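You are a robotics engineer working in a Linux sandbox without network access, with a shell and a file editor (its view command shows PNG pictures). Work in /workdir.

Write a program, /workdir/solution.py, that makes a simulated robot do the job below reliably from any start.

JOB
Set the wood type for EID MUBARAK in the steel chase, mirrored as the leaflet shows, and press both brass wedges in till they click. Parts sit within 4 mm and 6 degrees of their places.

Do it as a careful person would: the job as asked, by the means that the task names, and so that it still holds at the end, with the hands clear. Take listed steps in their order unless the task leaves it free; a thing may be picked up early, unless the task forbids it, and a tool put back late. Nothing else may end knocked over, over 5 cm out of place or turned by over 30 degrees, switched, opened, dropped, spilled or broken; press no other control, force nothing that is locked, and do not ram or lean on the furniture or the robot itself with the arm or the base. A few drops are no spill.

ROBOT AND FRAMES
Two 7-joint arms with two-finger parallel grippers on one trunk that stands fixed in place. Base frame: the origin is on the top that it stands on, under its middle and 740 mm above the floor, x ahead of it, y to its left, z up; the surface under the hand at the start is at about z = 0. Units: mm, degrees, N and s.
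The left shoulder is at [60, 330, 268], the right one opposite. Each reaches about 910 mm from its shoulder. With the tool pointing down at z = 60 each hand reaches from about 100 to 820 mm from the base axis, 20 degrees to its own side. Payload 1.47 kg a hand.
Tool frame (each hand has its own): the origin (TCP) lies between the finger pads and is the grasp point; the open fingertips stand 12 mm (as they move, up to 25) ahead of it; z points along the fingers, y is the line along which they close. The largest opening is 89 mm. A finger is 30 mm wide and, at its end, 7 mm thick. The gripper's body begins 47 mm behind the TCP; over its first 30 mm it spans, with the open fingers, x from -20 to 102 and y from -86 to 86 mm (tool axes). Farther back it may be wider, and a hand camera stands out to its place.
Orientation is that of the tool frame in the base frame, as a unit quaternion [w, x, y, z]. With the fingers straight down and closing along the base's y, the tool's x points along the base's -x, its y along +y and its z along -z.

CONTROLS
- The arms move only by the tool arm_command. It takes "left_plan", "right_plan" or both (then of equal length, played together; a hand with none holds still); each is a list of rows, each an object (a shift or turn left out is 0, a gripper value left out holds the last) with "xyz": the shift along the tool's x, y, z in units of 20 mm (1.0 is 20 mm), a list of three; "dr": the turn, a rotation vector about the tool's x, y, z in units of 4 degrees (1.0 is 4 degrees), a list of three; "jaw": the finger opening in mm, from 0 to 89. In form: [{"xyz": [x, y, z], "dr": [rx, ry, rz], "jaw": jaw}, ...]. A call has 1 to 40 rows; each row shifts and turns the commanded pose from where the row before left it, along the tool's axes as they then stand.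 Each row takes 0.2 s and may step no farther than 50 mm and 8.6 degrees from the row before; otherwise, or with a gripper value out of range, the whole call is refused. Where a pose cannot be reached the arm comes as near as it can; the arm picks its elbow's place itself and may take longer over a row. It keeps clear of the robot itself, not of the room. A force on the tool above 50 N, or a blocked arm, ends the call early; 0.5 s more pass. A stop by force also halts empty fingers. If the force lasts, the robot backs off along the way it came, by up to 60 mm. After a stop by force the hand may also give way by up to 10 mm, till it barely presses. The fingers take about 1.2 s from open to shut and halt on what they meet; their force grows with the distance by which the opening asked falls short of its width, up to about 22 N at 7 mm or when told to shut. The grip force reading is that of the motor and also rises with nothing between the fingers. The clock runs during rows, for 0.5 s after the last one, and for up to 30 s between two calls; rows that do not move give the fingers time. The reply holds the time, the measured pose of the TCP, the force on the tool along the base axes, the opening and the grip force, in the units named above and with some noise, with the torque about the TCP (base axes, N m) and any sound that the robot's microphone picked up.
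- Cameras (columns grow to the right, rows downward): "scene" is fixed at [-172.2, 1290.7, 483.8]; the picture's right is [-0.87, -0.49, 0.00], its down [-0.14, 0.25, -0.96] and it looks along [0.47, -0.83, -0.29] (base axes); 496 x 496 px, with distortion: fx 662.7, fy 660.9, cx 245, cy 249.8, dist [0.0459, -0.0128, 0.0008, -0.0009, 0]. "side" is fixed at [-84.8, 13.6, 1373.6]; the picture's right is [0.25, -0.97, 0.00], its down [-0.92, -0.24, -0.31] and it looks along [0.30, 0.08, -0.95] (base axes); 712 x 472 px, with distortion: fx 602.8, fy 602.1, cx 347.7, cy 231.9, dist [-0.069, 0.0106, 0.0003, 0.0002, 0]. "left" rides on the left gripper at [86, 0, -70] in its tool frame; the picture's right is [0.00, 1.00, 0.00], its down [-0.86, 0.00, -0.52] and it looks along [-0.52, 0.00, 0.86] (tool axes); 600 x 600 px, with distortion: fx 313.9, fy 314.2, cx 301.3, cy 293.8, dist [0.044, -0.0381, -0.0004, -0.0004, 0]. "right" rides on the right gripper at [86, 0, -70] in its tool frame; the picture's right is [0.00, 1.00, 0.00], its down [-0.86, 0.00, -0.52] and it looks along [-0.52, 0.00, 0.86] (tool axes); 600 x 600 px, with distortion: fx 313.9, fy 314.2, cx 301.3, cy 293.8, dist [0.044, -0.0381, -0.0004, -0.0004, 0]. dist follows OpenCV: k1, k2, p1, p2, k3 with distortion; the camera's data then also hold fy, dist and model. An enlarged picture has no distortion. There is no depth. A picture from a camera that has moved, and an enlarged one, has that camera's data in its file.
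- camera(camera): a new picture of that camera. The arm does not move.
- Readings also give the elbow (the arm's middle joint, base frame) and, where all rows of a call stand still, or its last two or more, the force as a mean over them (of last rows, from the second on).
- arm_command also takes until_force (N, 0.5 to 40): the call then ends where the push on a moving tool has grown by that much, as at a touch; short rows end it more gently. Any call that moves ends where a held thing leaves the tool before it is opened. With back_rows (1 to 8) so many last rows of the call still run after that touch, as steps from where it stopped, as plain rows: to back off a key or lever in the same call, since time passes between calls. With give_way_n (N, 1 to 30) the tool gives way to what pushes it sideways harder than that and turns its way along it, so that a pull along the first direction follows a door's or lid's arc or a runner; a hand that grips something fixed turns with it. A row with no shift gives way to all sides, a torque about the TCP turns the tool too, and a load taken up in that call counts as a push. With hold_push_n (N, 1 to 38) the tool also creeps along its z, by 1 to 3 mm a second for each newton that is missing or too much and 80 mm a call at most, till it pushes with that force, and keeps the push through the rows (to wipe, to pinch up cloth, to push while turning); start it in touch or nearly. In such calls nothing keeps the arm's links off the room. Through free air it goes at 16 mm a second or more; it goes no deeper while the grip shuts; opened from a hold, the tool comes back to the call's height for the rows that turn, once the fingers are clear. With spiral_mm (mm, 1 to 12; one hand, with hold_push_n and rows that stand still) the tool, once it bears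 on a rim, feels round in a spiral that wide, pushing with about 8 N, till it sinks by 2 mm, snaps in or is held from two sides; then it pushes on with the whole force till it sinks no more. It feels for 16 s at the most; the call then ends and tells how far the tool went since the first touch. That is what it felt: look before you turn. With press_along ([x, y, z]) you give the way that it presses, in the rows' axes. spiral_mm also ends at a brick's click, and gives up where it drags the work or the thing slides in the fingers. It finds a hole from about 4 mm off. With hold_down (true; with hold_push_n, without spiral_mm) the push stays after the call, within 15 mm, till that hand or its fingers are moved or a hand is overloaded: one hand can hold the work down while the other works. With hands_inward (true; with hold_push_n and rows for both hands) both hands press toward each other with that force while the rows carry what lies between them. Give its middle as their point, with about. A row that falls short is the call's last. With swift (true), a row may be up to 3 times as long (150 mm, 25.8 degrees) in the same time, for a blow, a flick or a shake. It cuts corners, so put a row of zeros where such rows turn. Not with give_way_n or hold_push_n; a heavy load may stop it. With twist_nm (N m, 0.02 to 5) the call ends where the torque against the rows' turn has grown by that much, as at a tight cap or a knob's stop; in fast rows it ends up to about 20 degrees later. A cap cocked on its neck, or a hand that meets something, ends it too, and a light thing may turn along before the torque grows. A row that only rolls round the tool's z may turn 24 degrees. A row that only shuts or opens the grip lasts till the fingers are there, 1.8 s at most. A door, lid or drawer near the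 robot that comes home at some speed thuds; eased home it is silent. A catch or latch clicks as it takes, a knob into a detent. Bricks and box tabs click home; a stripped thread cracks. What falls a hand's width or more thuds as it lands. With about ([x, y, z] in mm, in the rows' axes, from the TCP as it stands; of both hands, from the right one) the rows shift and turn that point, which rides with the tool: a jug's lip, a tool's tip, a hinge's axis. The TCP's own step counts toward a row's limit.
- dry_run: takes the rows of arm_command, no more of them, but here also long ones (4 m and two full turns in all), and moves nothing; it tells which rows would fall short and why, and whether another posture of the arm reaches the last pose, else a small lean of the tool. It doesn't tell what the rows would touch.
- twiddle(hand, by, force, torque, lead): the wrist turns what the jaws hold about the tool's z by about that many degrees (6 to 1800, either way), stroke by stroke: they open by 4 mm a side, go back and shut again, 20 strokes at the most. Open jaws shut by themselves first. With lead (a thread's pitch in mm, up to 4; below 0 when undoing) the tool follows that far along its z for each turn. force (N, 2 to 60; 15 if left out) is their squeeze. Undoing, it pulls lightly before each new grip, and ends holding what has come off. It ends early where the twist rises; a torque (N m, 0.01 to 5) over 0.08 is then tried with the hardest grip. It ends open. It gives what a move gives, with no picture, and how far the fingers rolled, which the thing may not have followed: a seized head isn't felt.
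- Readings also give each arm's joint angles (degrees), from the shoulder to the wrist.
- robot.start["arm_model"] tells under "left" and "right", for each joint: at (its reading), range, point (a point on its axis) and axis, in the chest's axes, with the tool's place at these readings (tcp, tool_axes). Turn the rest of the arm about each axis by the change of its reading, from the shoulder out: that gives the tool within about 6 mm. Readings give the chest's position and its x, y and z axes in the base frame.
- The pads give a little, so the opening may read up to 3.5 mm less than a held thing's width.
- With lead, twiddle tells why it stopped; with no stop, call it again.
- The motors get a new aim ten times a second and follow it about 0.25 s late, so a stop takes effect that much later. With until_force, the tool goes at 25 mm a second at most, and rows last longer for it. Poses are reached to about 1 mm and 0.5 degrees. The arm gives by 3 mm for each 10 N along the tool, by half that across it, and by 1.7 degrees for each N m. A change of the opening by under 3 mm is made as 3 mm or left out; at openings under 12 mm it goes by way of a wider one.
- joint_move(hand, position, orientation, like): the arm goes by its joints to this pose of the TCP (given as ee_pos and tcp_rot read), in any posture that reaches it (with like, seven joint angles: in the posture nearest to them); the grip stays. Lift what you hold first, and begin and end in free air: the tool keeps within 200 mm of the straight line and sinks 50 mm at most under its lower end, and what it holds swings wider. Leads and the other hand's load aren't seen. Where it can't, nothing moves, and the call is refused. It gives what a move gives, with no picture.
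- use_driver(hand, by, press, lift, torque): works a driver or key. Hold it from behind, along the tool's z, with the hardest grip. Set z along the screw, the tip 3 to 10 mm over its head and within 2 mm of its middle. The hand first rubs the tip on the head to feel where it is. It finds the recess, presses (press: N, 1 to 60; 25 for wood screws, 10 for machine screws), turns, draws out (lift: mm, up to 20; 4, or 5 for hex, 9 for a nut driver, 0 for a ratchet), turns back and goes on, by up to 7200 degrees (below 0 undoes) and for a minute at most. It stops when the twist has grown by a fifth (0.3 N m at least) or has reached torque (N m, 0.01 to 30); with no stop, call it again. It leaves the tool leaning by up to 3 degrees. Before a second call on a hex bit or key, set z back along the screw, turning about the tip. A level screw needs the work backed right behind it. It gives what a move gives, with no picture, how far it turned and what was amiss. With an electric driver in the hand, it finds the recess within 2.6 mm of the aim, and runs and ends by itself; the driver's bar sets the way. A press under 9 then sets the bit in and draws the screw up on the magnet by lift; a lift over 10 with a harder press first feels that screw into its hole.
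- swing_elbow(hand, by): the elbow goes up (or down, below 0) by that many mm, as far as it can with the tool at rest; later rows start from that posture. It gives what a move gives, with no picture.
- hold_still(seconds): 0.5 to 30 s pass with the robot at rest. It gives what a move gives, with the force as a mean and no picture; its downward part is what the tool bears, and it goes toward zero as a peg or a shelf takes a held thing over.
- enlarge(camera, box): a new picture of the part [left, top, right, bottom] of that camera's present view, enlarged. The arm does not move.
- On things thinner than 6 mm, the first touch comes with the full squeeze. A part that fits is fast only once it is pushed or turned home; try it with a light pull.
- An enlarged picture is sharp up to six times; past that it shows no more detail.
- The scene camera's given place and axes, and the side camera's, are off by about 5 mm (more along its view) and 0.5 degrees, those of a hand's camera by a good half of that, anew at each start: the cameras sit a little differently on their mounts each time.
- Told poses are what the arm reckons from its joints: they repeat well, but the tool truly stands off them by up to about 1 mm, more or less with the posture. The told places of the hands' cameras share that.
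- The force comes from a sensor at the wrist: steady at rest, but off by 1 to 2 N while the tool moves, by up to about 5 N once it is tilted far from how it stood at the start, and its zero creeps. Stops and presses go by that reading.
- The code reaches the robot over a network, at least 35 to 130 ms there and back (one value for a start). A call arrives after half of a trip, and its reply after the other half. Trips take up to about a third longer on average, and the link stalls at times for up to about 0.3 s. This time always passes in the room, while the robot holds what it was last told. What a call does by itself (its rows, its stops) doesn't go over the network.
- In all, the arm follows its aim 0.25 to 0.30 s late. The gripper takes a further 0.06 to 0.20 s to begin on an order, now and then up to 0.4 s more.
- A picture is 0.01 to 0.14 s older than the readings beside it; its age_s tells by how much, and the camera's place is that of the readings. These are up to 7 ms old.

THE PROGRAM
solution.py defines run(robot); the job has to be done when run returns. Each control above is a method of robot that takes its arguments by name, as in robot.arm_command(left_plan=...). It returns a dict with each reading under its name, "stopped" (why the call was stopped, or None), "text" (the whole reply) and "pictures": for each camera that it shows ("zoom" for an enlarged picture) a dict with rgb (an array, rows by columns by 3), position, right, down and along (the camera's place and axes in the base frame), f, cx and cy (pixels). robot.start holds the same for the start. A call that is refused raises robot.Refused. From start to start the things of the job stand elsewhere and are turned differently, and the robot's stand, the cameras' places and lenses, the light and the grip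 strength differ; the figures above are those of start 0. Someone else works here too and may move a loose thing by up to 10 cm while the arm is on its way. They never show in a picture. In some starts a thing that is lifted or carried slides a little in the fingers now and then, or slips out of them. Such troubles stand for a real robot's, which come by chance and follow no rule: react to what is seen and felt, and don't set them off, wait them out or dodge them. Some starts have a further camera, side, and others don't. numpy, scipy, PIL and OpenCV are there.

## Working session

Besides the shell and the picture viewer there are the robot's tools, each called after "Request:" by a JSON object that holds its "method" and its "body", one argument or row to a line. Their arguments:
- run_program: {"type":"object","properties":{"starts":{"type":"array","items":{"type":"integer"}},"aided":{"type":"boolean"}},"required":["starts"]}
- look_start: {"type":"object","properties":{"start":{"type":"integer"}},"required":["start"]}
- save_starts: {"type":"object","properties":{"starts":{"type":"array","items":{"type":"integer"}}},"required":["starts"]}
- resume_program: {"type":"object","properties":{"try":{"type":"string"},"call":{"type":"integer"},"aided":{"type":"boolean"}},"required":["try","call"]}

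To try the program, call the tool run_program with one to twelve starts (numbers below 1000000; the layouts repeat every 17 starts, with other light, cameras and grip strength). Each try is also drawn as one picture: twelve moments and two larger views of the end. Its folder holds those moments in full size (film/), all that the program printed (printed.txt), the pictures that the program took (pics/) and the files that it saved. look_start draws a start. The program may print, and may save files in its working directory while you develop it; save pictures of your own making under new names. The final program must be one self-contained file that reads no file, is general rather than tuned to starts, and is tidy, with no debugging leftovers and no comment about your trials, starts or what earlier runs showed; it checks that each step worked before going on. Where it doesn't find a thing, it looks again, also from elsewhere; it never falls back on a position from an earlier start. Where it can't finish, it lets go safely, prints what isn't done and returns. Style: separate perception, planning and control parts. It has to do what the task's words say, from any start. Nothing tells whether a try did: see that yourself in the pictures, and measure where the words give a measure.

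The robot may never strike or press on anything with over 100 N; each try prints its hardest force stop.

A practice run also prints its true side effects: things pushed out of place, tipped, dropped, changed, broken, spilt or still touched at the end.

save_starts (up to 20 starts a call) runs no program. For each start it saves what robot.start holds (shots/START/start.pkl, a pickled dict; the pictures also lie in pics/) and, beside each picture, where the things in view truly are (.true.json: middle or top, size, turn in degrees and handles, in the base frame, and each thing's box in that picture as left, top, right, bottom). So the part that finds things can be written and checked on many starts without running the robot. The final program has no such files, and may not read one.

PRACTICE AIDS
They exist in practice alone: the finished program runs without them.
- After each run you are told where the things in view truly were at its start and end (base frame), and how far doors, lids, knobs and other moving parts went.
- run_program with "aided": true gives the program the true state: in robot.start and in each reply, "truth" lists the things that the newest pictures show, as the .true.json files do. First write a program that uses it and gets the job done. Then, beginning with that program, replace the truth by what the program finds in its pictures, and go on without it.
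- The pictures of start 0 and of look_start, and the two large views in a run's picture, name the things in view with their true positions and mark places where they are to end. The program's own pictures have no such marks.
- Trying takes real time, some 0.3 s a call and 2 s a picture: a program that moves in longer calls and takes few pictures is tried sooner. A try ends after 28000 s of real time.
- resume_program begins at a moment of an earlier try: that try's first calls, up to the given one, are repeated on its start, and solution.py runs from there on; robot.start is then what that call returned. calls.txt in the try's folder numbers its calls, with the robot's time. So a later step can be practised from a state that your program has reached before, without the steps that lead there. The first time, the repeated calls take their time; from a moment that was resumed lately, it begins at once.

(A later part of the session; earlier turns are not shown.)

```bash
cd /workdir; python3 dev/mk.py dev/wrap.py; (OMP_NUM_THREADS=1 nohup python3 dev/mock.py 0 1 2 3 seed=5 slip=0.2 moves=2 > /tmp/m2.txt 2>&1 &); cat src/30_control.py; cat src/12_scene.py
```

```text
# ======================================================================================
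# Control
# ======================================================================================

class Hands:
    """The two arms with their grippers and cameras. Moves give the reason for a stop, or None."""

    def __init__(self, robot):
        self.robot = robot
        self.postures, self.sounds = {}, []
        self.note(robot.start, at_rest=True)
        self.aims = {side: self.tool(side) for side in SIDES}
        self.lenses = {side: robot.start["pictures"][side] for side in SIDES}
        self.told_mounts = {side: inverse(self.tool(side)) @ Picture.told_pose(self.lenses[side]) for side in SIDES}
        self.mounts = dict(self.told_mounts)

    def note(self, reply, at_rest=False):
        self.reply, self.at_rest = reply, at_rest
        self.postures.update({side: np.array(reply[side + "_joint angles"]) for side in SIDES})
        if reply.get("heard"):
            self.sounds.append(str(reply["heard"]))
        return reply.get("stopped")

    def tool(self, side):
        quaternion = np.roll(self.reply[side + "_tcp_rot"], -1)
        return pose_of(self.reply[side + "_ee_pos"], Rotation.from_quat(quaternion).as_matrix())

    def opening(self, side):
        return self.reply[side + "_opening"]

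    def holds(self, side, width):
        return -4.5 < self.opening(side) - width < 2.5

    def calibrate(self, side, shots):
        """Finds the camera's true place on its hand from the open fingers in its pictures."""
        pictures = [Picture(shot, self.told_mounts[side]) for shot in shots]
        found = fit(pictures, finger_rims(), np.eye(4), (4, 4, 4, 0.02, 0.02, 0.02), 6.0)
        if share(found) > 0.7:
            self.mounts[side] = shift(*-found.pose[:3, 3]) @ self.told_mounts[side]
        return share(found) > 0.7

    def come_to_rest(self):
        if not self.at_rest:
            self.note(self.robot.hold_still(seconds=0.6), at_rest=True)

    def shoot(self, camera):
        self.come_to_rest()
        return self.robot.camera(camera=camera)["pictures"][camera]

    def as_picture(self, side, shot):
        tool = self.tool(side)
        return Picture(shot, tool @ self.mounts[side], hand_boxes(tool, self.opening(side)))

    def picture(self, side, middle=None, radius=None):
        """A picture from a hand's camera: all that it sees, or enlarged to this radius round a point."""
        if middle is None:
            return self.as_picture(side, self.shoot(side))
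        self.come_to_rest()
        view = Picture(self.lenses[side], self.tool(side) @ self.mounts[side])
        half = int(np.clip(radius / view.pixel_size(middle), 50, view.size.min() / 2))
        column, row = np.clip(view.project(middle), half, view.size - half).astype(int).tolist()
        reply = self.robot.enlarge(camera=side, box=[column - half, row - half, column + half, row + half])
        return self.as_picture(side, reply["pictures"]["zoom"])

    def rows(self, side, poses):
        rows, last = [], self.aims[side]
        for pose in poses:
            for stage in between(last, pose, 45):
                change, last = inverse(last) @ stage, stage
                rows.append({"xyz": (change[:3, 3] / 20).tolist(), "dr": (turn_vector(change) / 4).tolist()})
        return rows

    def can_follow(self, side, poses):
        reply = self.robot.dry_run(**{side + "_plan": self.rows(side, poses)[:40]})
        return not any("fall short" in key for key in reply)

    def follow(self, side, poses, jaw=None, until_force=None):
        rows = self.rows(side, poses)
        if jaw is not None:
            rows[0]["jaw"] = float(jaw)
        options = {} if until_force is None else {"until_force": until_force}
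        stop = None
        while rows and not stop:
            stop = self.note(self.robot.arm_command(**{side + "_plan": rows[:40]}, **options))
            rows = rows[40:]
        tool = self.tool(side)
        if stop or distance(tool, poses[-1]) > 3 or angle_between(tool, poses[-1]) > 2.5:
            self.aims[side] = tool
            return stop or "fell short"
        self.aims[side] = poses[-1]
        return None

    def joint_move(self, side, pose, posture):
        quaternion = np.roll(Rotation.from_matrix(pose[:3, :3]).as_quat(), 1)
        try:
            stop = self.note(self.robot.joint_move(hand=side, position=pose[:3, 3].tolist(),
                                                   orientation=quaternion.tolist(), like=posture.tolist()))
        except self.robot.Refused:
            return "refused"
        arrived = not stop and distance(self.tool(side), pose) < 3
        self.aims[side] = pose if arrived else self.tool(side)
        return None if arrived else stop or "fell short"

    def set_jaw(self, side, opening):
        return self.note(self.robot.arm_command(**{side + "_plan": [{"jaw": float(np.clip(opening, 0, FULL_OPENING))}]}))


# ---- What is known of the scene ----

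SHARP = 0.75


class Part:
    """A block or a wedge. Of a wedge it may not be sure yet which end is the tapered one. The pose of
    a part that a hand has put down is known by feel."""

    def __init__(self, kind, pose, sure=True):
        self.kind, self.pose, self.sure = kind, pose, sure
        self.slot = None
        self.held = self.felt = False


class Scene:
    def __init__(self):
        self.leaflet = self.chase = None
        self.boards, self.parts = [], []
        self.table_points, self.bumps, self.last_seen = [], [], {}

    def forget(self, part):
        self.parts.remove(part)
        self.last_seen[part.kind] = part.pose[:3, 3]

    def boxes(self, without=None):
        boxes = [body(part.kind, part.pose) for part in self.parts if part is not without and not part.held]
        boxes += [Box(board @ shift(z=BOARD_HALF[2]), BOARD_HALF) for board in self.boards]
        return boxes + ([] if self.chase is None else [Box(self.chase @ shift(z=CHASE_HALF[2]), CHASE_HALF)])

    def bodies(self, without=None):
        return [Box(part.pose, HALF[part.kind] + 0.3 * part.held - 0.2) for part in self.parts if part is not without]

    def blockers(self, place, without=None):
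        """The things that may hide a part at a place."""
        walls = [] if self.chase is None else [Box(self.chase @ wall.pose, wall.half) for wall in CHASE_WALLS]
        return ([box for box in self.bodies(without) if box_distance(box, place) < 90]
                + [box for box in walls if box_distance(box, place) < 35])

    def loose(self, kind):
        return [part for part in self.parts if part.kind == kind and part.slot is None]

    def in_slot(self, slot):
        return next((part for part in self.parts if part.slot is slot), None)

    def lacks(self, kind):
        return sum(part.kind == kind for part in self.parts) < sum(slot.kind == kind for slot in SLOTS)

    def is_complete(self):
        return self.chase is not None and not any(self.lacks(kind) for kind in HALF)

    def open_table(self):
        """The cells of the table's plane that are neither under the leaflet nor behind the wall."""
        x, y, _ = np.moveaxis(apply(inverse(self.leaflet), TABLE), -1, 0)
        return (y < WALL_BEHIND_LEAFLET) & ~((np.abs(x) < LEAFLET_SIZE[0] / 2) & (y > 0))

    def is_on_table(self, places):
        """Whether places lie between things that were seen standing on the table."""
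        points = np.array(self.table_points + [corner[:2] for box in self.boxes() for corner in corners(box)])
        return Delaunay(points).find_simplex(places[:, :2]) >= 0

    def over_chase(self, places, rim=0.0):
        if self.chase is None:
            return np.zeros(np.shape(places)[:-1], bool)
        return (np.abs(apply(inverse(self.chase), places)[..., :2]) < CHASE_HALF[:2] + rim).all(-1)

    def floors(self, place, without=None):
        """The heights at which a part's lowest corner may be at a place, each with a doubt about it."""
        if self.over_chase(place, -10):
            floors = {CHASE_FLOOR: 0.0, CHASE_TOP: 0.0}
        else:
            off_board = min((box_distance(Box(board, BOARD_HALF + 100 * Z), place) for board in self.boards), default=99)
            floors = {0.0: 0.08 * (off_board < -15), 2 * BOARD_HALF[2]: 0.04 * len(self.boards) * (off_board > 15)}
            if self.over_chase(place, 10):
                floors[CHASE_TOP] = 0.0
        for part in self.parts:
            box = body(part.kind, part.pose)
            if part is not without and not part.held and box_distance(box, np.r_[place[:2], part.pose[2, 3]]) < 5:
                floors[corners(box)[:, 2].max()] = 0.02
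        return floors

    def well_seen(self, picture, balls, steepest=50.0):
        """The cells of the table over which a picture would show a part well; the balls hide some."""
        rays = TABLE + 20 * Z - picture.eye
        seen = self.open_table() & (np.linalg.norm(rays[..., :2], axis=-1) < -rays[..., 2] * np.tan(np.radians(steepest)))
        for offset in (20 * X, -20 * X, 20 * Y, -20 * Y):
            seen[seen] = picture.sees(TABLE[seen] + 20 * Z + offset, [body(p.kind, p.pose) for p in self.parts if p.held])
        ways, centres = unit(rays[seen]), balls[:, :3] - picture.eye
        along = np.clip(ways @ centres.T, 0, np.linalg.norm(rays[seen], axis=1)[:, None])
        seen[seen] = (np.sum(centres ** 2, 1) - 2 * along * (ways @ centres.T) + along ** 2 > (0.85 * balls[:, 3]) ** 2).all(1)
        return seen

    def follow_chase(self, picture, search=False):
        """Finds the chase anew in a picture, with what lies in it; tells whether it did."""
        pose = None
        if self.chase is not None:
            guess = flat(*self.chase[:2, 3], 0, yaw_of(self.chase))
            found = fit([picture], SHAPES["chase"], guess, (2, 30, 1, 0.3, 0.3, 30), 5.0, self.bodies(), guess[:3, :3])
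            unmoved = distance(found.pose, self.chase) < 4 and angle_between(found.pose, self.chase) < 1.5
            pose = found.pose if is_chase(found) and (unmoved or found.firmness > FIRM) else None
        if pose is None and search:
            pose = find_chase(picture, self.open_table(), [body(p.kind, p.pose) for p in self.parts if p.held])
        if pose is None:
            return False
        for part in self.parts:
            if self.over_chase(part.pose[:3, 3]) and not part.held:
                part.pose = pose @ inverse(self.chase) @ part.pose
        self.chase = pose
        return True

    def follow_part(self, picture, part):
        """Finds a part anew, near where it was thought to be; tells whether it did."""
        kind, place = part.kind, part.pose[:3, 3]
        blockers = self.blockers(place, part)
        levelled = shift(*place) @ level(part.pose, upper_axis(part.pose))
        for felt, shapes in itertools.product((True, False)[not part.felt:], (SHAPES, SECOND_SHAPES)):
            if felt:
                found = min((fit([picture], shapes[kind], guess, (3, 3, 0.7, 1, 1, 3), 3.0, blockers)
                             for guess in (part.pose, levelled)), key=lambda option: option.error)
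            else:
                found = track(picture, kind, part.pose, self.floors(place, part), blockers, shapes)
            least = 0.7 if shapes[kind].measure is None else 0.8
            if share(found) > least + 0.06 * felt and angle_between(found.pose, part.pose) < 32:
                if kind != "wedge" or shows_brass(picture, found.pose, blockers):
                    part.pose, part.felt = found.pose, felt
                    return True
        return False

    def is_in_view(self, picture, part):
        shape = SHAPES[part.kind] if part.pose[2, 2] > 0.9 else SECOND_SHAPES[part.kind]
        points = apply(part.pose, shape.edges(apply(inverse(part.pose), picture.eye))[0])
        return len(points) > 30 and picture.sees(points, self.blockers(part.pose[:3, 3], part)).mean() > 0.6

    def unknown_spots(self, picture, mask):
        """Places in a picture that look like a part where none is known: whether of brass, and where."""
        if not mask.any():
            return []
        spots = [(True, place) for _, place in spot_brass(picture, mask)]
        spots += [(False, place) for score, place in spot_type(picture, mask) if score > 0.7 or not self.over_chase(place, 8)]
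        known = [part for part in self.parts if not part.held]
        return [(brass, place) for brass, place in spots
                if all(box_distance(body(part.kind, part.pose), place - 8 * Z * (not brass)) > 5 for part in known)]

    def identify(self, picture, brass, place):
        """Adds the part that a picture shows at a spot, if it shows one."""
        blockers, floors = self.blockers(place), self.floors(place)
        if brass:
            fits = wedge_fits(picture, place, floors, blockers)
            part = Part("wedge", fits[0].pose, is_clear_cut(fits))
            certain = share(fits[0]) > 0.6 and shows_brass(picture, part.pose, blockers)
        else:
            kind, found = identify_type(picture, place, blockers)
            if kind is None:
                return None
            found = settle(picture, kind, found, floors, blockers)
            part, certain = Part(kind, found.pose), share(found) > 0.8
        if not certain or any(distance(other.pose, part.pose) < 11 for other in self.parts):
            return None
        if not self.lacks(part.kind) and (self.over_chase(place, 8) or not self.loose(part.kind)):
            return None
        self.parts.append(part)
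        self.table_points.append(part.pose[:2, 3])
        return part

    def take_in(self, picture, mask):
        """Brings the parts over the masked cells up to date with a sharp picture; gives those seen again."""
        seen = []
        for part in list(self.parts):
            place = part.pose[:3, 3]
            if part.held or not mask[cells_of(place)] or picture.pixel_size(place) > SHARP:
                continue
            if self.is_in_view(picture, part):
                if self.follow_part(picture, part):
                    seen.append(part)
                elif part.slot is None:
                    self.forget(part)
        for brass, place in self.unknown_spots(picture, mask)[:6]:
            if picture.pixel_size(place) < SHARP:
                self.identify(picture, brass, place)
        return seen

    def find_tumbled(self, picture, kind, near, radius):
        """Adds a block of this kind that leans or lies on its side near a place, if the picture shows one."""
        places = grid(*[np.arange(-radius, radius + 1, 36)] * 2, [22]).reshape(-1, 3) + near * (1, 1, 0)
        known = self.bodies()
        guesses = [guess for guess in tumbled_guesses(picture, kind, places[picture.sees(places)])
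                   if not any(hides(box, picture.eye, apply(guess, [HALF[kind] * Z - 3 * Z]))[0]
                              and distance(box.pose, guess) < 18 for box in known)]
        fits = [identify_tumbled(picture, kind, guess, self.floors(guess[:3, 3]), self.blockers(guess[:3, 3]))
                for guess in guesses[:16]]
        fits = [found for found in fits if found and all(distance(box.pose, found.pose) > 11 for box in known)]
        if fits:
            self.parts.append(Part(kind, max(fits, key=merit).pose))

    def find_taper(self, picture, wedge):
        """Settles how a wedge lies, from a picture along its length."""
        place = wedge.pose[:3, 3]
        fits = wedge_fits(picture, place, self.floors(place, wedge), self.blockers(place, wedge))
        if share(fits[0]) > 0.7:
            wedge.pose, wedge.sure, wedge.felt = fits[0].pose, is_clear_cut(fits), False

    def follow_held(self, picture, part, tool):
        """Finds how a held part sits in the fingers; tells whether it did."""
        for shapes in (SHAPES, SECOND_SHAPES):
            found = fit_in_hand(picture, shapes, part.kind, part.pose, tool)
            if share(found) > 0.65:
                part.pose = found.pose
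                return True
        return False

    def in_the_way(self, part, pose, room, others):
        """The one of the others that comes nearest to a part in this pose, if it leaves less room; else None."""
        points = apply(pose, grid(*[np.linspace(-half, half, 9) for half in HALF[part.kind]]).reshape(-1, 3))
        gaps = {other: box_distance(body(other.kind, other.pose), points).min() for other in others if other is not part}
        return min((other for other in gaps if gaps[other] < room), key=gaps.get, default=None)

    def misfit(self, part, slot):
        """How far a part is from its place: its shift in the chase's axes, and the angle."""
        goal = self.chase @ slot.pose
        turns = (0, 180) if part.kind in ("I", "wedge") else (0,)
        return apply(inverse(goal), part.pose[:3, 3]), min(angle_between(goal @ turn(Z, a), part.pose) for a in turns)

    def sits(self, part, slot):
        """Whether a part is well within what is allowed; a wedge may still stand proud."""
        offset, angle = self.misfit(part, slot)
        middle, allowed = ((1, 0, 1), (2.8, 2.0, 3.5)) if part.kind == "wedge" else ((0.5, 0, 0), (2.8, 2.0, 2.0))
        return bool(np.all(np.abs(offset - middle) < allowed)) and angle < 4.5
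```

```bash
cd /workdir; cat src/22_steps.py; cat dev/mk.py dev/wrap.py
```

```text
# ---- Grasps, and the steps that bring a part to its place ----

SIDES = ("left", "right")
DOWNWARD = np.diag([-1.0, 1.0, -1.0, 1.0])
HOVER, LIFT, CLEAR_HEIGHT, SIDE_GAP = 72.0, 44.0, 64.0, 3.5
Grasp = namedtuple("Grasp", "pose width opening")
Step = namedtuple("Step", "cost side grasp goal final posture key")


def lean_of(poses):
    return np.degrees(np.arccos(np.clip(-poses[..., 2, 2], -1, 1)))


def grasps_across(kind, axis, heading, flip):
    """Tool poses in a part's frame that close across one of its axes and come from one heading round that
    axis, with their costs. They differ in how deep and how far aside they hold it."""
    half = HALF[kind]
    closing, above = np.eye(3)[axis], np.eye(3)[1 if axis == 2 else 2]
    ahead = -apply(turn(closing, heading), above)
    across = closing * (-1 if flip else 1)
    axes = np.column_stack([np.cross(across, ahead), across, ahead])
    usual = 13 - half[2]
    depth, aside = grid(usual + np.array([0, 2, 4.5, 7]), np.arange(-12, 12.1, 1.0)).reshape(-1, 2).T
    tips = np.outer(aside, axes[:, 0]) - np.outer(depth, ahead)
    face = grid(*[np.arange(0.75 - h, h, 1.5) if k != axis else [0] for k, h in enumerate(half)]).reshape(-1, 3)
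    face = face[face[:, 2] < half[2] - RELIEF * (kind != "wedge")]
    on_pad = (face - tips[:, None]) @ axes
    area = np.sum((np.abs(on_pad[..., 0]) < FINGER_HALF_WIDTH) & (on_pad[..., 2] < 0), 1) * 1.5 ** 2
    poses = np.repeat(pose_of(axes=axes)[None], len(tips), 0)
    poses[:, :3, 3] = tips - tip_reach(2 * half[axis]) * ahead
    costs = 0.1 * np.abs(aside) + 0.4 * (depth - usual) + 100 / np.maximum(area, 1)
    return poses[area > 55], costs[area > 55]


def approach_of(tool):
    """The poses from the grasp back to where the hand hovers and looks."""
    return between(tool, tool @ shift(z=-HOVER))


def lift_of(tool, height=LIFT):
    return between(tool, shift(z=height) @ tool)


def entry_of(kind, goal):
    """Where a part goes down into its slot, before it is slid home."""
    return goal @ shift(x=0.7 if kind == "wedge" else -SIDE_GAP)


class Planner:
    """Chooses what the arms do, from what the scene holds and where the arms are."""

    def __init__(self, start, scene, postures):
        self.arms = {side: Arm(start, side) for side in SIDES}
        self.scene, self.postures = scene, postures
        self.rests = {}

    def robot_balls(self, side, posture):
        arm = self.arms[side]
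        hand = np.vstack([BODY_BALLS, [(0, y, z, 32) for y in (-50, 0, 50) for z in (-5, -45)]])
        return np.vstack([arm.column, arm.balls(posture), placed_balls(arm.forward(posture)[0], hand)])

    def space(self, side, opening=FULL_OPENING, without=None, load=None, beside_parked=False):
        other = SIDES[1 - SIDES.index(side)]
        posture = self.parking(other) if beside_parked else self.postures[other]
        return Space(self.arms[side], backdrop(self.scene.leaflet), self.scene.boxes(without),
                     np.vstack([MAST_BALLS, self.robot_balls(other, posture)]), opening, load)

    def parking(self, side):
        """A folded posture that faces away from the work as far as the wall allows."""
        now = self.postures[side]
        if side not in self.rests:
            space = Space(self.arms[side], backdrop(self.scene.leaflet), [], MAST_BALLS)
            postures = np.array([(-heading, -25, 0, 125, 0, 80, 0) for heading in (80, 60, 100, 120)]
                                + [(-heading, -60, 0, 125, 0, 105, 0) for heading in (40, 20, 0, -20)], float)
            postures[:, 6] = np.clip(now[6], -140, 140)
            self.rests[side] = next((posture for posture in postures[space.slack(postures) > 25]
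                                     if space.joint_route(now, posture) is not None), now)
        return np.r_[self.rests[side][:6], np.clip(now[6], -140, 140)]

    def is_parked(self, side):
        return np.abs(self.postures[side] - self.parking(side))[:6].max() < 15

    def effort(self, side, postures):
        """About how long it takes until this arm is in each of the postures."""
        other = SIDES[1 - SIDES.index(side)]
        return np.abs(postures - self.postures[side]).max(-1) / JOINT_SPEED + 4 * (not self.is_parked(other))

    def look(self, poses, sides=SIDES, costs=None):
        """The side and posture that take a hand most easily to one of the poses, with the pose's index."""
        options = []
        for side in sides:
            space = self.space(side, beside_parked=True)
            for k in np.flatnonzero(space.hand_slack(np.array(poses)) > 12):
                postures, _, discomfort = space.stances(poses[k], most=6)
                totals = discomfort + self.effort(side, postures) + (0 if costs is None else costs[k])
                options += [(total, side, posture, k) for total, posture in zip(totals, postures)]
        return [option[1:] for option in sorted(options, key=lambda option: option[0])]

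    def holds(self, part, axes, rest):
        """The ways to hold a part that suit both how it lies and how it is to rest, the cheapest first."""
        found = []
        for axis, heading in itertools.product(axes, range(0, 360, 15)):
            ahead = -apply(turn(np.eye(3)[axis], heading), np.eye(3)[1 if axis == 2 else 2])
            leans = [np.degrees(np.arccos(np.clip(-pose[2, :3] @ ahead, -1, 1))) for pose in (part.pose, rest)]
            if max(leans) < 62 and min(leans) < 47:
                found += [((leans[0] / 22) ** 2 + (leans[1] / 22) ** 2, (axis, heading, flip)) for flip in (0, 1)]
        return sorted(found)

    def steps(self, part, goals, final, axes, refused):
        """Steps that take a part to one of the goals in one go. The goals share their way up."""
        found = []
        for lean_cost, hold in self.holds(part, axes, goals[0]):
            if lean_cost > min((step.cost for step in found), default=np.inf) - 4:
                break
            poses, costs = grasps_across(part.kind, *hold)
            width = 2 * HALF[part.kind][hold[0]]
            for side in SIDES:
                if len(poses) and (side, hold, final) not in refused:
                    found += self.steps_with(side, part, poses, costs + lean_cost, width, goals, final, hold)
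        return sorted(found, key=lambda step: step.cost)

    def steps_with(self, side, part, poses, costs, width, goals, final, hold):
        if distance(part.pose, shift(*self.arms[side].shoulder)) > 900:
            return []
        wide, narrow, shut = (self.space(side, width + room, part, beside_parked=True) for room in (13, 7, 0))
        slacks = [space.hand_slack(part.pose @ poses) for space in (wide, narrow)]
        roomy = slacks[0] > np.minimum(slacks[1] - 1, 2)
        slack = np.minimum(np.where(roomy, *slacks), shut.hand_slack(part.pose @ poses) + 1)
        costs = np.where(slack > 0, costs + 0.4 * np.maximum(3 - slack, 0) + 1.0 * ~roomy, np.inf)
        steps, picks = [], {}
        for rank, goal in enumerate(goals):
            if len(steps) >= 3 or not np.isfinite(costs.min()):
                break
            slack = np.minimum(shut.hand_slack(goal @ poses), narrow.hand_slack(goal @ poses))
            totals = np.where(slack > (0 if final else 1), costs + 0.8 * np.maximum(0.8 - slack, 0), np.inf)
            k = totals.argmin()
            if not np.isfinite(totals[k]):
                continue
            pick, put = part.pose @ poses[k], goal @ poses[k]
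            if k not in picks:
                free = narrow.hand_slack(np.vstack([approach_of(pick), lift_of(pick)])).min() > 0
                picks[k] = narrow.stances(pick, approach_of(pick)) if free else ([], [], [])
            low, high, pick_costs = picks[k]
            if not len(low):
                break
            there, _, put_costs = narrow.stances(put, lift_of(put, LIFT + 20))
            if len(there) and narrow.hand_slack(lift_of(put)).min() > 0:
                onward = (np.abs(low[:, None] - there).max(-1) / 30 + put_costs).min(1)
                total = totals[k] + pick_costs + self.effort(side, high) + onward + 0.05 * rank
                grasp = Grasp(poses[k], width, width + (13 if roomy[k] else 7))
                steps.append(Step(total.min(), side, grasp, goal, final, high[total.argmin()], (side, hold, final)))
        return steps

    def spots(self, part):
        """Free places on the table between the things, the handiest first."""
        places = TABLE[::2, ::2].reshape(-1, 3)
        places = places[self.scene.is_on_table(places)]
        room = np.min([box_distance(box, places) for box in self.scene.boxes(part) + [backdrop(self.scene.leaflet)[0][0]]]
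                      + [np.linalg.norm(places, axis=1) - 110]
                      + [np.linalg.norm((places - bump)[:, :2], axis=1) - 50 for bump in self.scene.bumps], 0)
        chase = self.scene.chase[:3, 3]
        awkward = [np.abs(np.linalg.norm((p - arm.shoulder)[..., :2], axis=-1) - 400).clip(100) / 100
                   for p in (places, chase) for arm in self.arms.values()]
        costs = (np.minimum(awkward[0] + awkward[2], awkward[1] + awkward[3]) * 2 - np.minimum(room, 80) / 20
                 + np.linalg.norm(places - chase, axis=1) / 250 + np.linalg.norm(places - part.pose[:3, 3], axis=1) / 400)
        costs[room < np.linalg.norm(HALF[part.kind][:2]) + 10] = np.inf
        chosen = []
        while len(chosen) < 8 and costs.min(initial=np.inf) < np.inf:
            chosen.append(places[costs.argmin()])
            costs[np.linalg.norm(places - chosen[-1], axis=1) < 60] = np.inf
        return chosen

    def put_downs(self, part, up, spot, yaws, refused):
        """Steps that put a part down on a spot with one of its axes upward."""
        rest = level(part.pose, up)
        axes = [k for k in (1, 0, 2) if not up[k] and abs(part.pose[2, k]) < 0.6]
        goals = [shift(*spot[:2], np.abs(up) @ HALF[part.kind]) @ turn(Z, yaw) @ rest for yaw in yaws]
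        return self.steps(part, goals, False, axes, refused)

    def choices(self, part, goal, refused, spots, may_move):
        """Steps toward a goal: the last one, then such that turn the part the right way up, then such
        that only move it. Each comes with the cost of the whole way."""
        for step in self.steps(part, [goal], True, [1], refused)[:1]:
            yield step.cost, step
        ups = [] if part.pose[2, 2] > 0.7 else [Z] if part.pose[2, 2] > -0.5 else [X, -X, Y, -Y]
        for spot, up in itertools.product(spots, ups):
            for step in self.put_downs(part, up, spot, (0, 40, -40, 80, -80, 120, -120, 160, -160), refused)[:2]:
                yield step.cost + self.onward_cost(part, step.goal, goal), step
        for spot, yaw in itertools.product(spots[:4] if may_move else [], range(0, 360, 45)):
            for step in self.put_downs(part, upper_axis(part.pose), spot, [yaw], refused)[:1]:
                yield step.cost + self.onward_cost(part, step.goal, goal) + 6, step

    def onward_cost(self, part, pose, goal):
        real, part.pose = part.pose, pose
        costs = (cost for cost, _ in self.choices(part, goal, (), [pose[:3, 3]], False))
        cost = next((cost for cost in costs if cost < np.inf), np.inf if pose[2, 2] > -0.5 else 200)
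        part.pose = real
        return cost

    def next_step(self, part, goal, refused=()):
        """The first step of a good way that brings a part to its goal, or None."""
        best, good_enough = (np.inf, None), np.interp(part.pose[2, 2], (-1, 0, 1), (62, 34, 24))
        for cost, step in self.choices(part, goal, refused, self.spots(part), True):
            best = min(best, (cost, step), key=lambda choice: choice[0])
            good_enough += 1
            if best[0] < good_enough:
                break
        return best[1]

    def clearing(self, part, refused):
        """A step that puts a part on a free spot, or None."""
        steps = (step for spot, yaw in itertools.product(self.spots(part), (0, 45, -45, 90, -90))
                 for step in self.put_downs(part, upper_axis(part.pose), spot, [yaw], refused))
        return next(steps, None)

    def next_move(self, part, goal, refused):
        """The part to move next, which may be one in the way, and its step or None."""
        scene = self.scene
        other = scene.in_the_way(part, entry_of(part.kind, goal), -1.2, scene.parts)
        if other is None:
            step = self.next_step(part, goal, refused)
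            other = scene.in_the_way(part, part.pose, 25, [loose for loose in scene.parts if loose.slot is None])
            if step is not None or other is None:
                return part, step
        return other, self.clearing(other, refused)

    def pressing(self, wedge):
        """Ways to touch a wedge's top with shut fingertips, the best first: the side, the posture above, the pose."""
        top = apply(wedge.pose, HALF["wedge"] * Z)
        options = []
        for side, flip, lean in itertools.product(SIDES, (0, 180), (0, 10, -10, 28, -28)):
            axes = flat(0, 0, 0, yaw_of(self.scene.chase)) @ turn(Y, lean) @ turn(Z, flip) @ DOWNWARD
            edge = turn(Z, flip)[:3, :3] @ X * FINGER_HALF_WIDTH * (1 if lean >= 0 else -1)
            aside = apply(turn(Z, yaw_of(self.scene.chase)), X * (0 if lean else HALF["wedge"][0] - 2.5))
            touch = shift(*top + aside) @ axes @ shift(edge[0], 0, -tip_reach(0))
            space = self.space(side, 0, wedge, beside_parked=True)
            if space.hand_slack(touch[None])[0] > -0.5:
                _, postures, costs = space.stances(touch, lift_of(touch, CLEAR_HEIGHT))
                costs = costs + self.effort(side, postures) + (lean / 5) ** 2
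                options += [(cost, side, posture, touch) for cost, posture in zip(costs, postures)]
        return [option[1:] for option in sorted(options, key=lambda option: option[0])]


def looking(eye, heading, slant, mount):
    """The tool pose that puts a hand's camera at the eye, looking down with a slant toward a heading."""
    axes = turn(Z, heading) @ DOWNWARD @ turn(Y, np.degrees(np.arctan2(-mount[0, 2], mount[2, 2])) - slant)
    return shift(*eye) @ axes @ shift(*-mount[:3, 3])


def survey_poses(unseen, height, mount, tried):
    """Tool poses from which a hand's camera sees much that is unseen, and costs for seeing less."""
    offsets = grid(*[np.arange(-50, 51) * TABLE_STEP] * 2, [0])[:, :, 0]
    options = []
    for heading in range(0, 360, 45):
        ahead, aside, _ = np.moveaxis(apply(turn(Z, -heading), offsets), -1, 0) / (height - 20)
        view = (ahead > -0.38) & (ahead < 0.55) & (np.abs(aside) < 0.72 + 0.25 * ahead)
        gains = cv2.filter2D(unseen.astype(np.float32), -1, view.astype(np.float32), borderType=cv2.BORDER_CONSTANT)
        options += [(gain, place, heading) for gain, place in zip(gains[::11, ::11].ravel(), TABLE[::11, ::11].reshape(-1, 3))]
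    options = sorted((option for option in options if option[0] > 0.01 * unseen.sum() + 1), key=lambda option: -option[0])
    options = options[:30] + options[30:300:9]
    poses = [(looking(place + height * Z, heading, 17, mount), 16 * (1 - gain / options[0][0])) for gain, place, heading in options]
    poses = [(pose, cost) for pose, cost in poses
             if all(distance(pose, old) > 100 or angle_between(pose, old) > 60 for old in tried)]
    return [pose for pose, _ in poses], [cost for _, cost in poses]


def slanted_views(place, headings, slants, mount, tried, apart):
    """Tool poses from which a hand's camera looks at a place, apart from those tried, and their costs.
    The headings and slants of its line of sight come with costs of their own."""
    views = []
    for (heading, askew), (slant, cost), roll in itertools.product(headings, slants, (0, 90, -90)):
        eye = place + 215 * apply(turn(Z, heading) @ turn(Y, -slant), Z)
        tool = looking(eye, heading + roll, 20 if roll else slant + 6, mount)
        if all(np.linalg.norm(eye - old) > apart for old in tried):
            views.append((tool, askew + cost + abs(roll) / 45))
    return [tool for tool, _ in views], [cost for _, cost in views]
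import glob,sys
def source(extra=()):
    return ''.join(open(f).read() for f in sorted(glob.glob('/workdir/src/*.py'))+list(extra))
if __name__=='__main__':
    open('/workdir/solution.py','w').write(source(sys.argv[1:]))


# ---------------- development wrapper ----------------
import pickle as _pickle, time as _time, traceback as _tb, zlib as _zlib, os as _os
_LOG = [None]; _T = [0.0, 0]
def _show(p): return '(%.1f %.1f %.1f yaw %.1f tilt %.1f)' % (*p[:3, 3], yaw_of(p), np.degrees(np.arccos(np.clip(p[2, 2], -1, 1))))
def _fmt(a):
    if isinstance(a, Part): return '%s%s%s' % (a.kind, '' if a.sure else '?', _show(a.pose))
    if isinstance(a, Step): return 'Step(%.1f %s %s final=%s g=%s open %.0f goal %s)' % (a.cost, a.side, a.key[1], a.final, np.round(a.grasp.pose[:3, 3], 1), a.grasp.opening, _show(a.goal))
    if isinstance(a, Slot): return 'slot:' + a.kind
    if isinstance(a, Picture): return 'pic'
    if isinstance(a, np.ndarray):
        if a.shape == (4, 4): return _show(a)
        return str(np.round(a, 1).tolist()) if a.size <= 7 else 'arr%s' % (a.shape,)
    if isinstance(a, (list, tuple)): return '[%s]' % ' '.join(map(_fmt, a)) if len(a) <= 4 else 'list%d' % len(a)
    if callable(a): return 'fn'
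    if isinstance(a, float): return '%.2f' % a
    return str(a)[:90]
def log(*a):
    if _LOG[0]: _LOG[0].write('%4d %6.1f %s\n' % (_T[1], _T[0], ' '.join(x if isinstance(x, str) else _fmt(x) for x in a))); _LOG[0].flush()
_depth = [0]
def _trace(cls, name, before=False):
    f = getattr(cls, name)
    def g(self, *a, **k):
        if before: log('  ' * _depth[0] + '> ' + name, *a)
        t = _time.process_time(); _depth[0] += 1
        try: r = f(self, *a, **k)
        finally: _depth[0] -= 1
        log('  ' * _depth[0] + '< ' + name, *a, '=>', r, '[%.1fs]' % (_time.process_time() - t), _show(self.chase) if name == 'follow_chase' and r else '')
        return r
    setattr(cls, name, g)
for _n in ('fill', 'press', 'take_step', 'survey', 'study_wedge', 'search', 'put_aside', 'check', 'find', 'find_parts', 'is_fast'):
    if hasattr(Job, _n): _trace(Job, _n, True)
for _c, _ns in ((Job, ('pick', 'put', 'lower', 'travel', 'carry', 'find_leaflet')), (Planner, ('next_step', 'clearing')), (Hands, ('calibrate',)),
                (Scene, ('follow_chase', 'follow_part', 'identify', 'find_taper', 'follow_held', 'misfit', 'find_tumbled', 'forget'))):
    for _n in _ns:
        if hasattr(_c, _n): _trace(_c, _n)
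class _Recorder:
    def __init__(s, robot, out):
        s._r, s._f = robot, out and open(out, 'wb'); s.start, s.Refused = robot.start, robot.Refused
        s._save(('start', {}, robot.start))
    def _save(s, item):
        if s._f: _pickle.dump(_zlib.compress(_pickle.dumps(item), 1), s._f); s._f.flush()
    def __getattr__(s, name):
        def call(**k):
            try: r = getattr(s._r, name)(**k)
            except s.Refused as e:
                log('    REFUSED', name, str(e)[:300]); s._save((name, k, str(e))); raise
            _T[0] = r.get('t', _T[0]); _T[1] += 1; s._save((name, k, r))
            side = k.get('hand') or ('left' if 'left_plan' in k else 'right')
            if name in ('arm_command', 'joint_move'):
                rows = k.get(side + '_plan', [])
                log('      .', name[:3], side, 'n=%d' % len(rows), 'jaw=%s' % rows[0]['jaw'] if rows and 'jaw' in rows[0] else '', str(r[side + '_ee_pos']), 'o=%s' % r[side + '_opening'],
                    'F', str(r[side + '_contact_force']), 'q', str([round(x) for x in r[side + '_joint angles']]), 'STOP ' + str(r['stopped'])[:110] if r.get('stopped') else '', 'HEARD ' + str(r['heard']) if r.get('heard') else '')
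            elif name == 'dry_run':
                if any('short' in x for x in r): log('      . dry', r['text'][:400])
            else: log('      .', name, str(k))
            return r
        return call
_run = run
def run(robot, out='rec.pkl', logname='log.txt'):
    _LOG[0] = open(logname, 'w'); _T[:] = 0.0, 0; t = _time.time()
    try: _run(_Recorder(robot, out))
    except Exception:
        log(_tb.format_exc()); print(_tb.format_exc()[-700:])
    print('sim %.0f s, real %.0f s, %d calls' % (_T[0], _time.time() - t, _T[1]))
```

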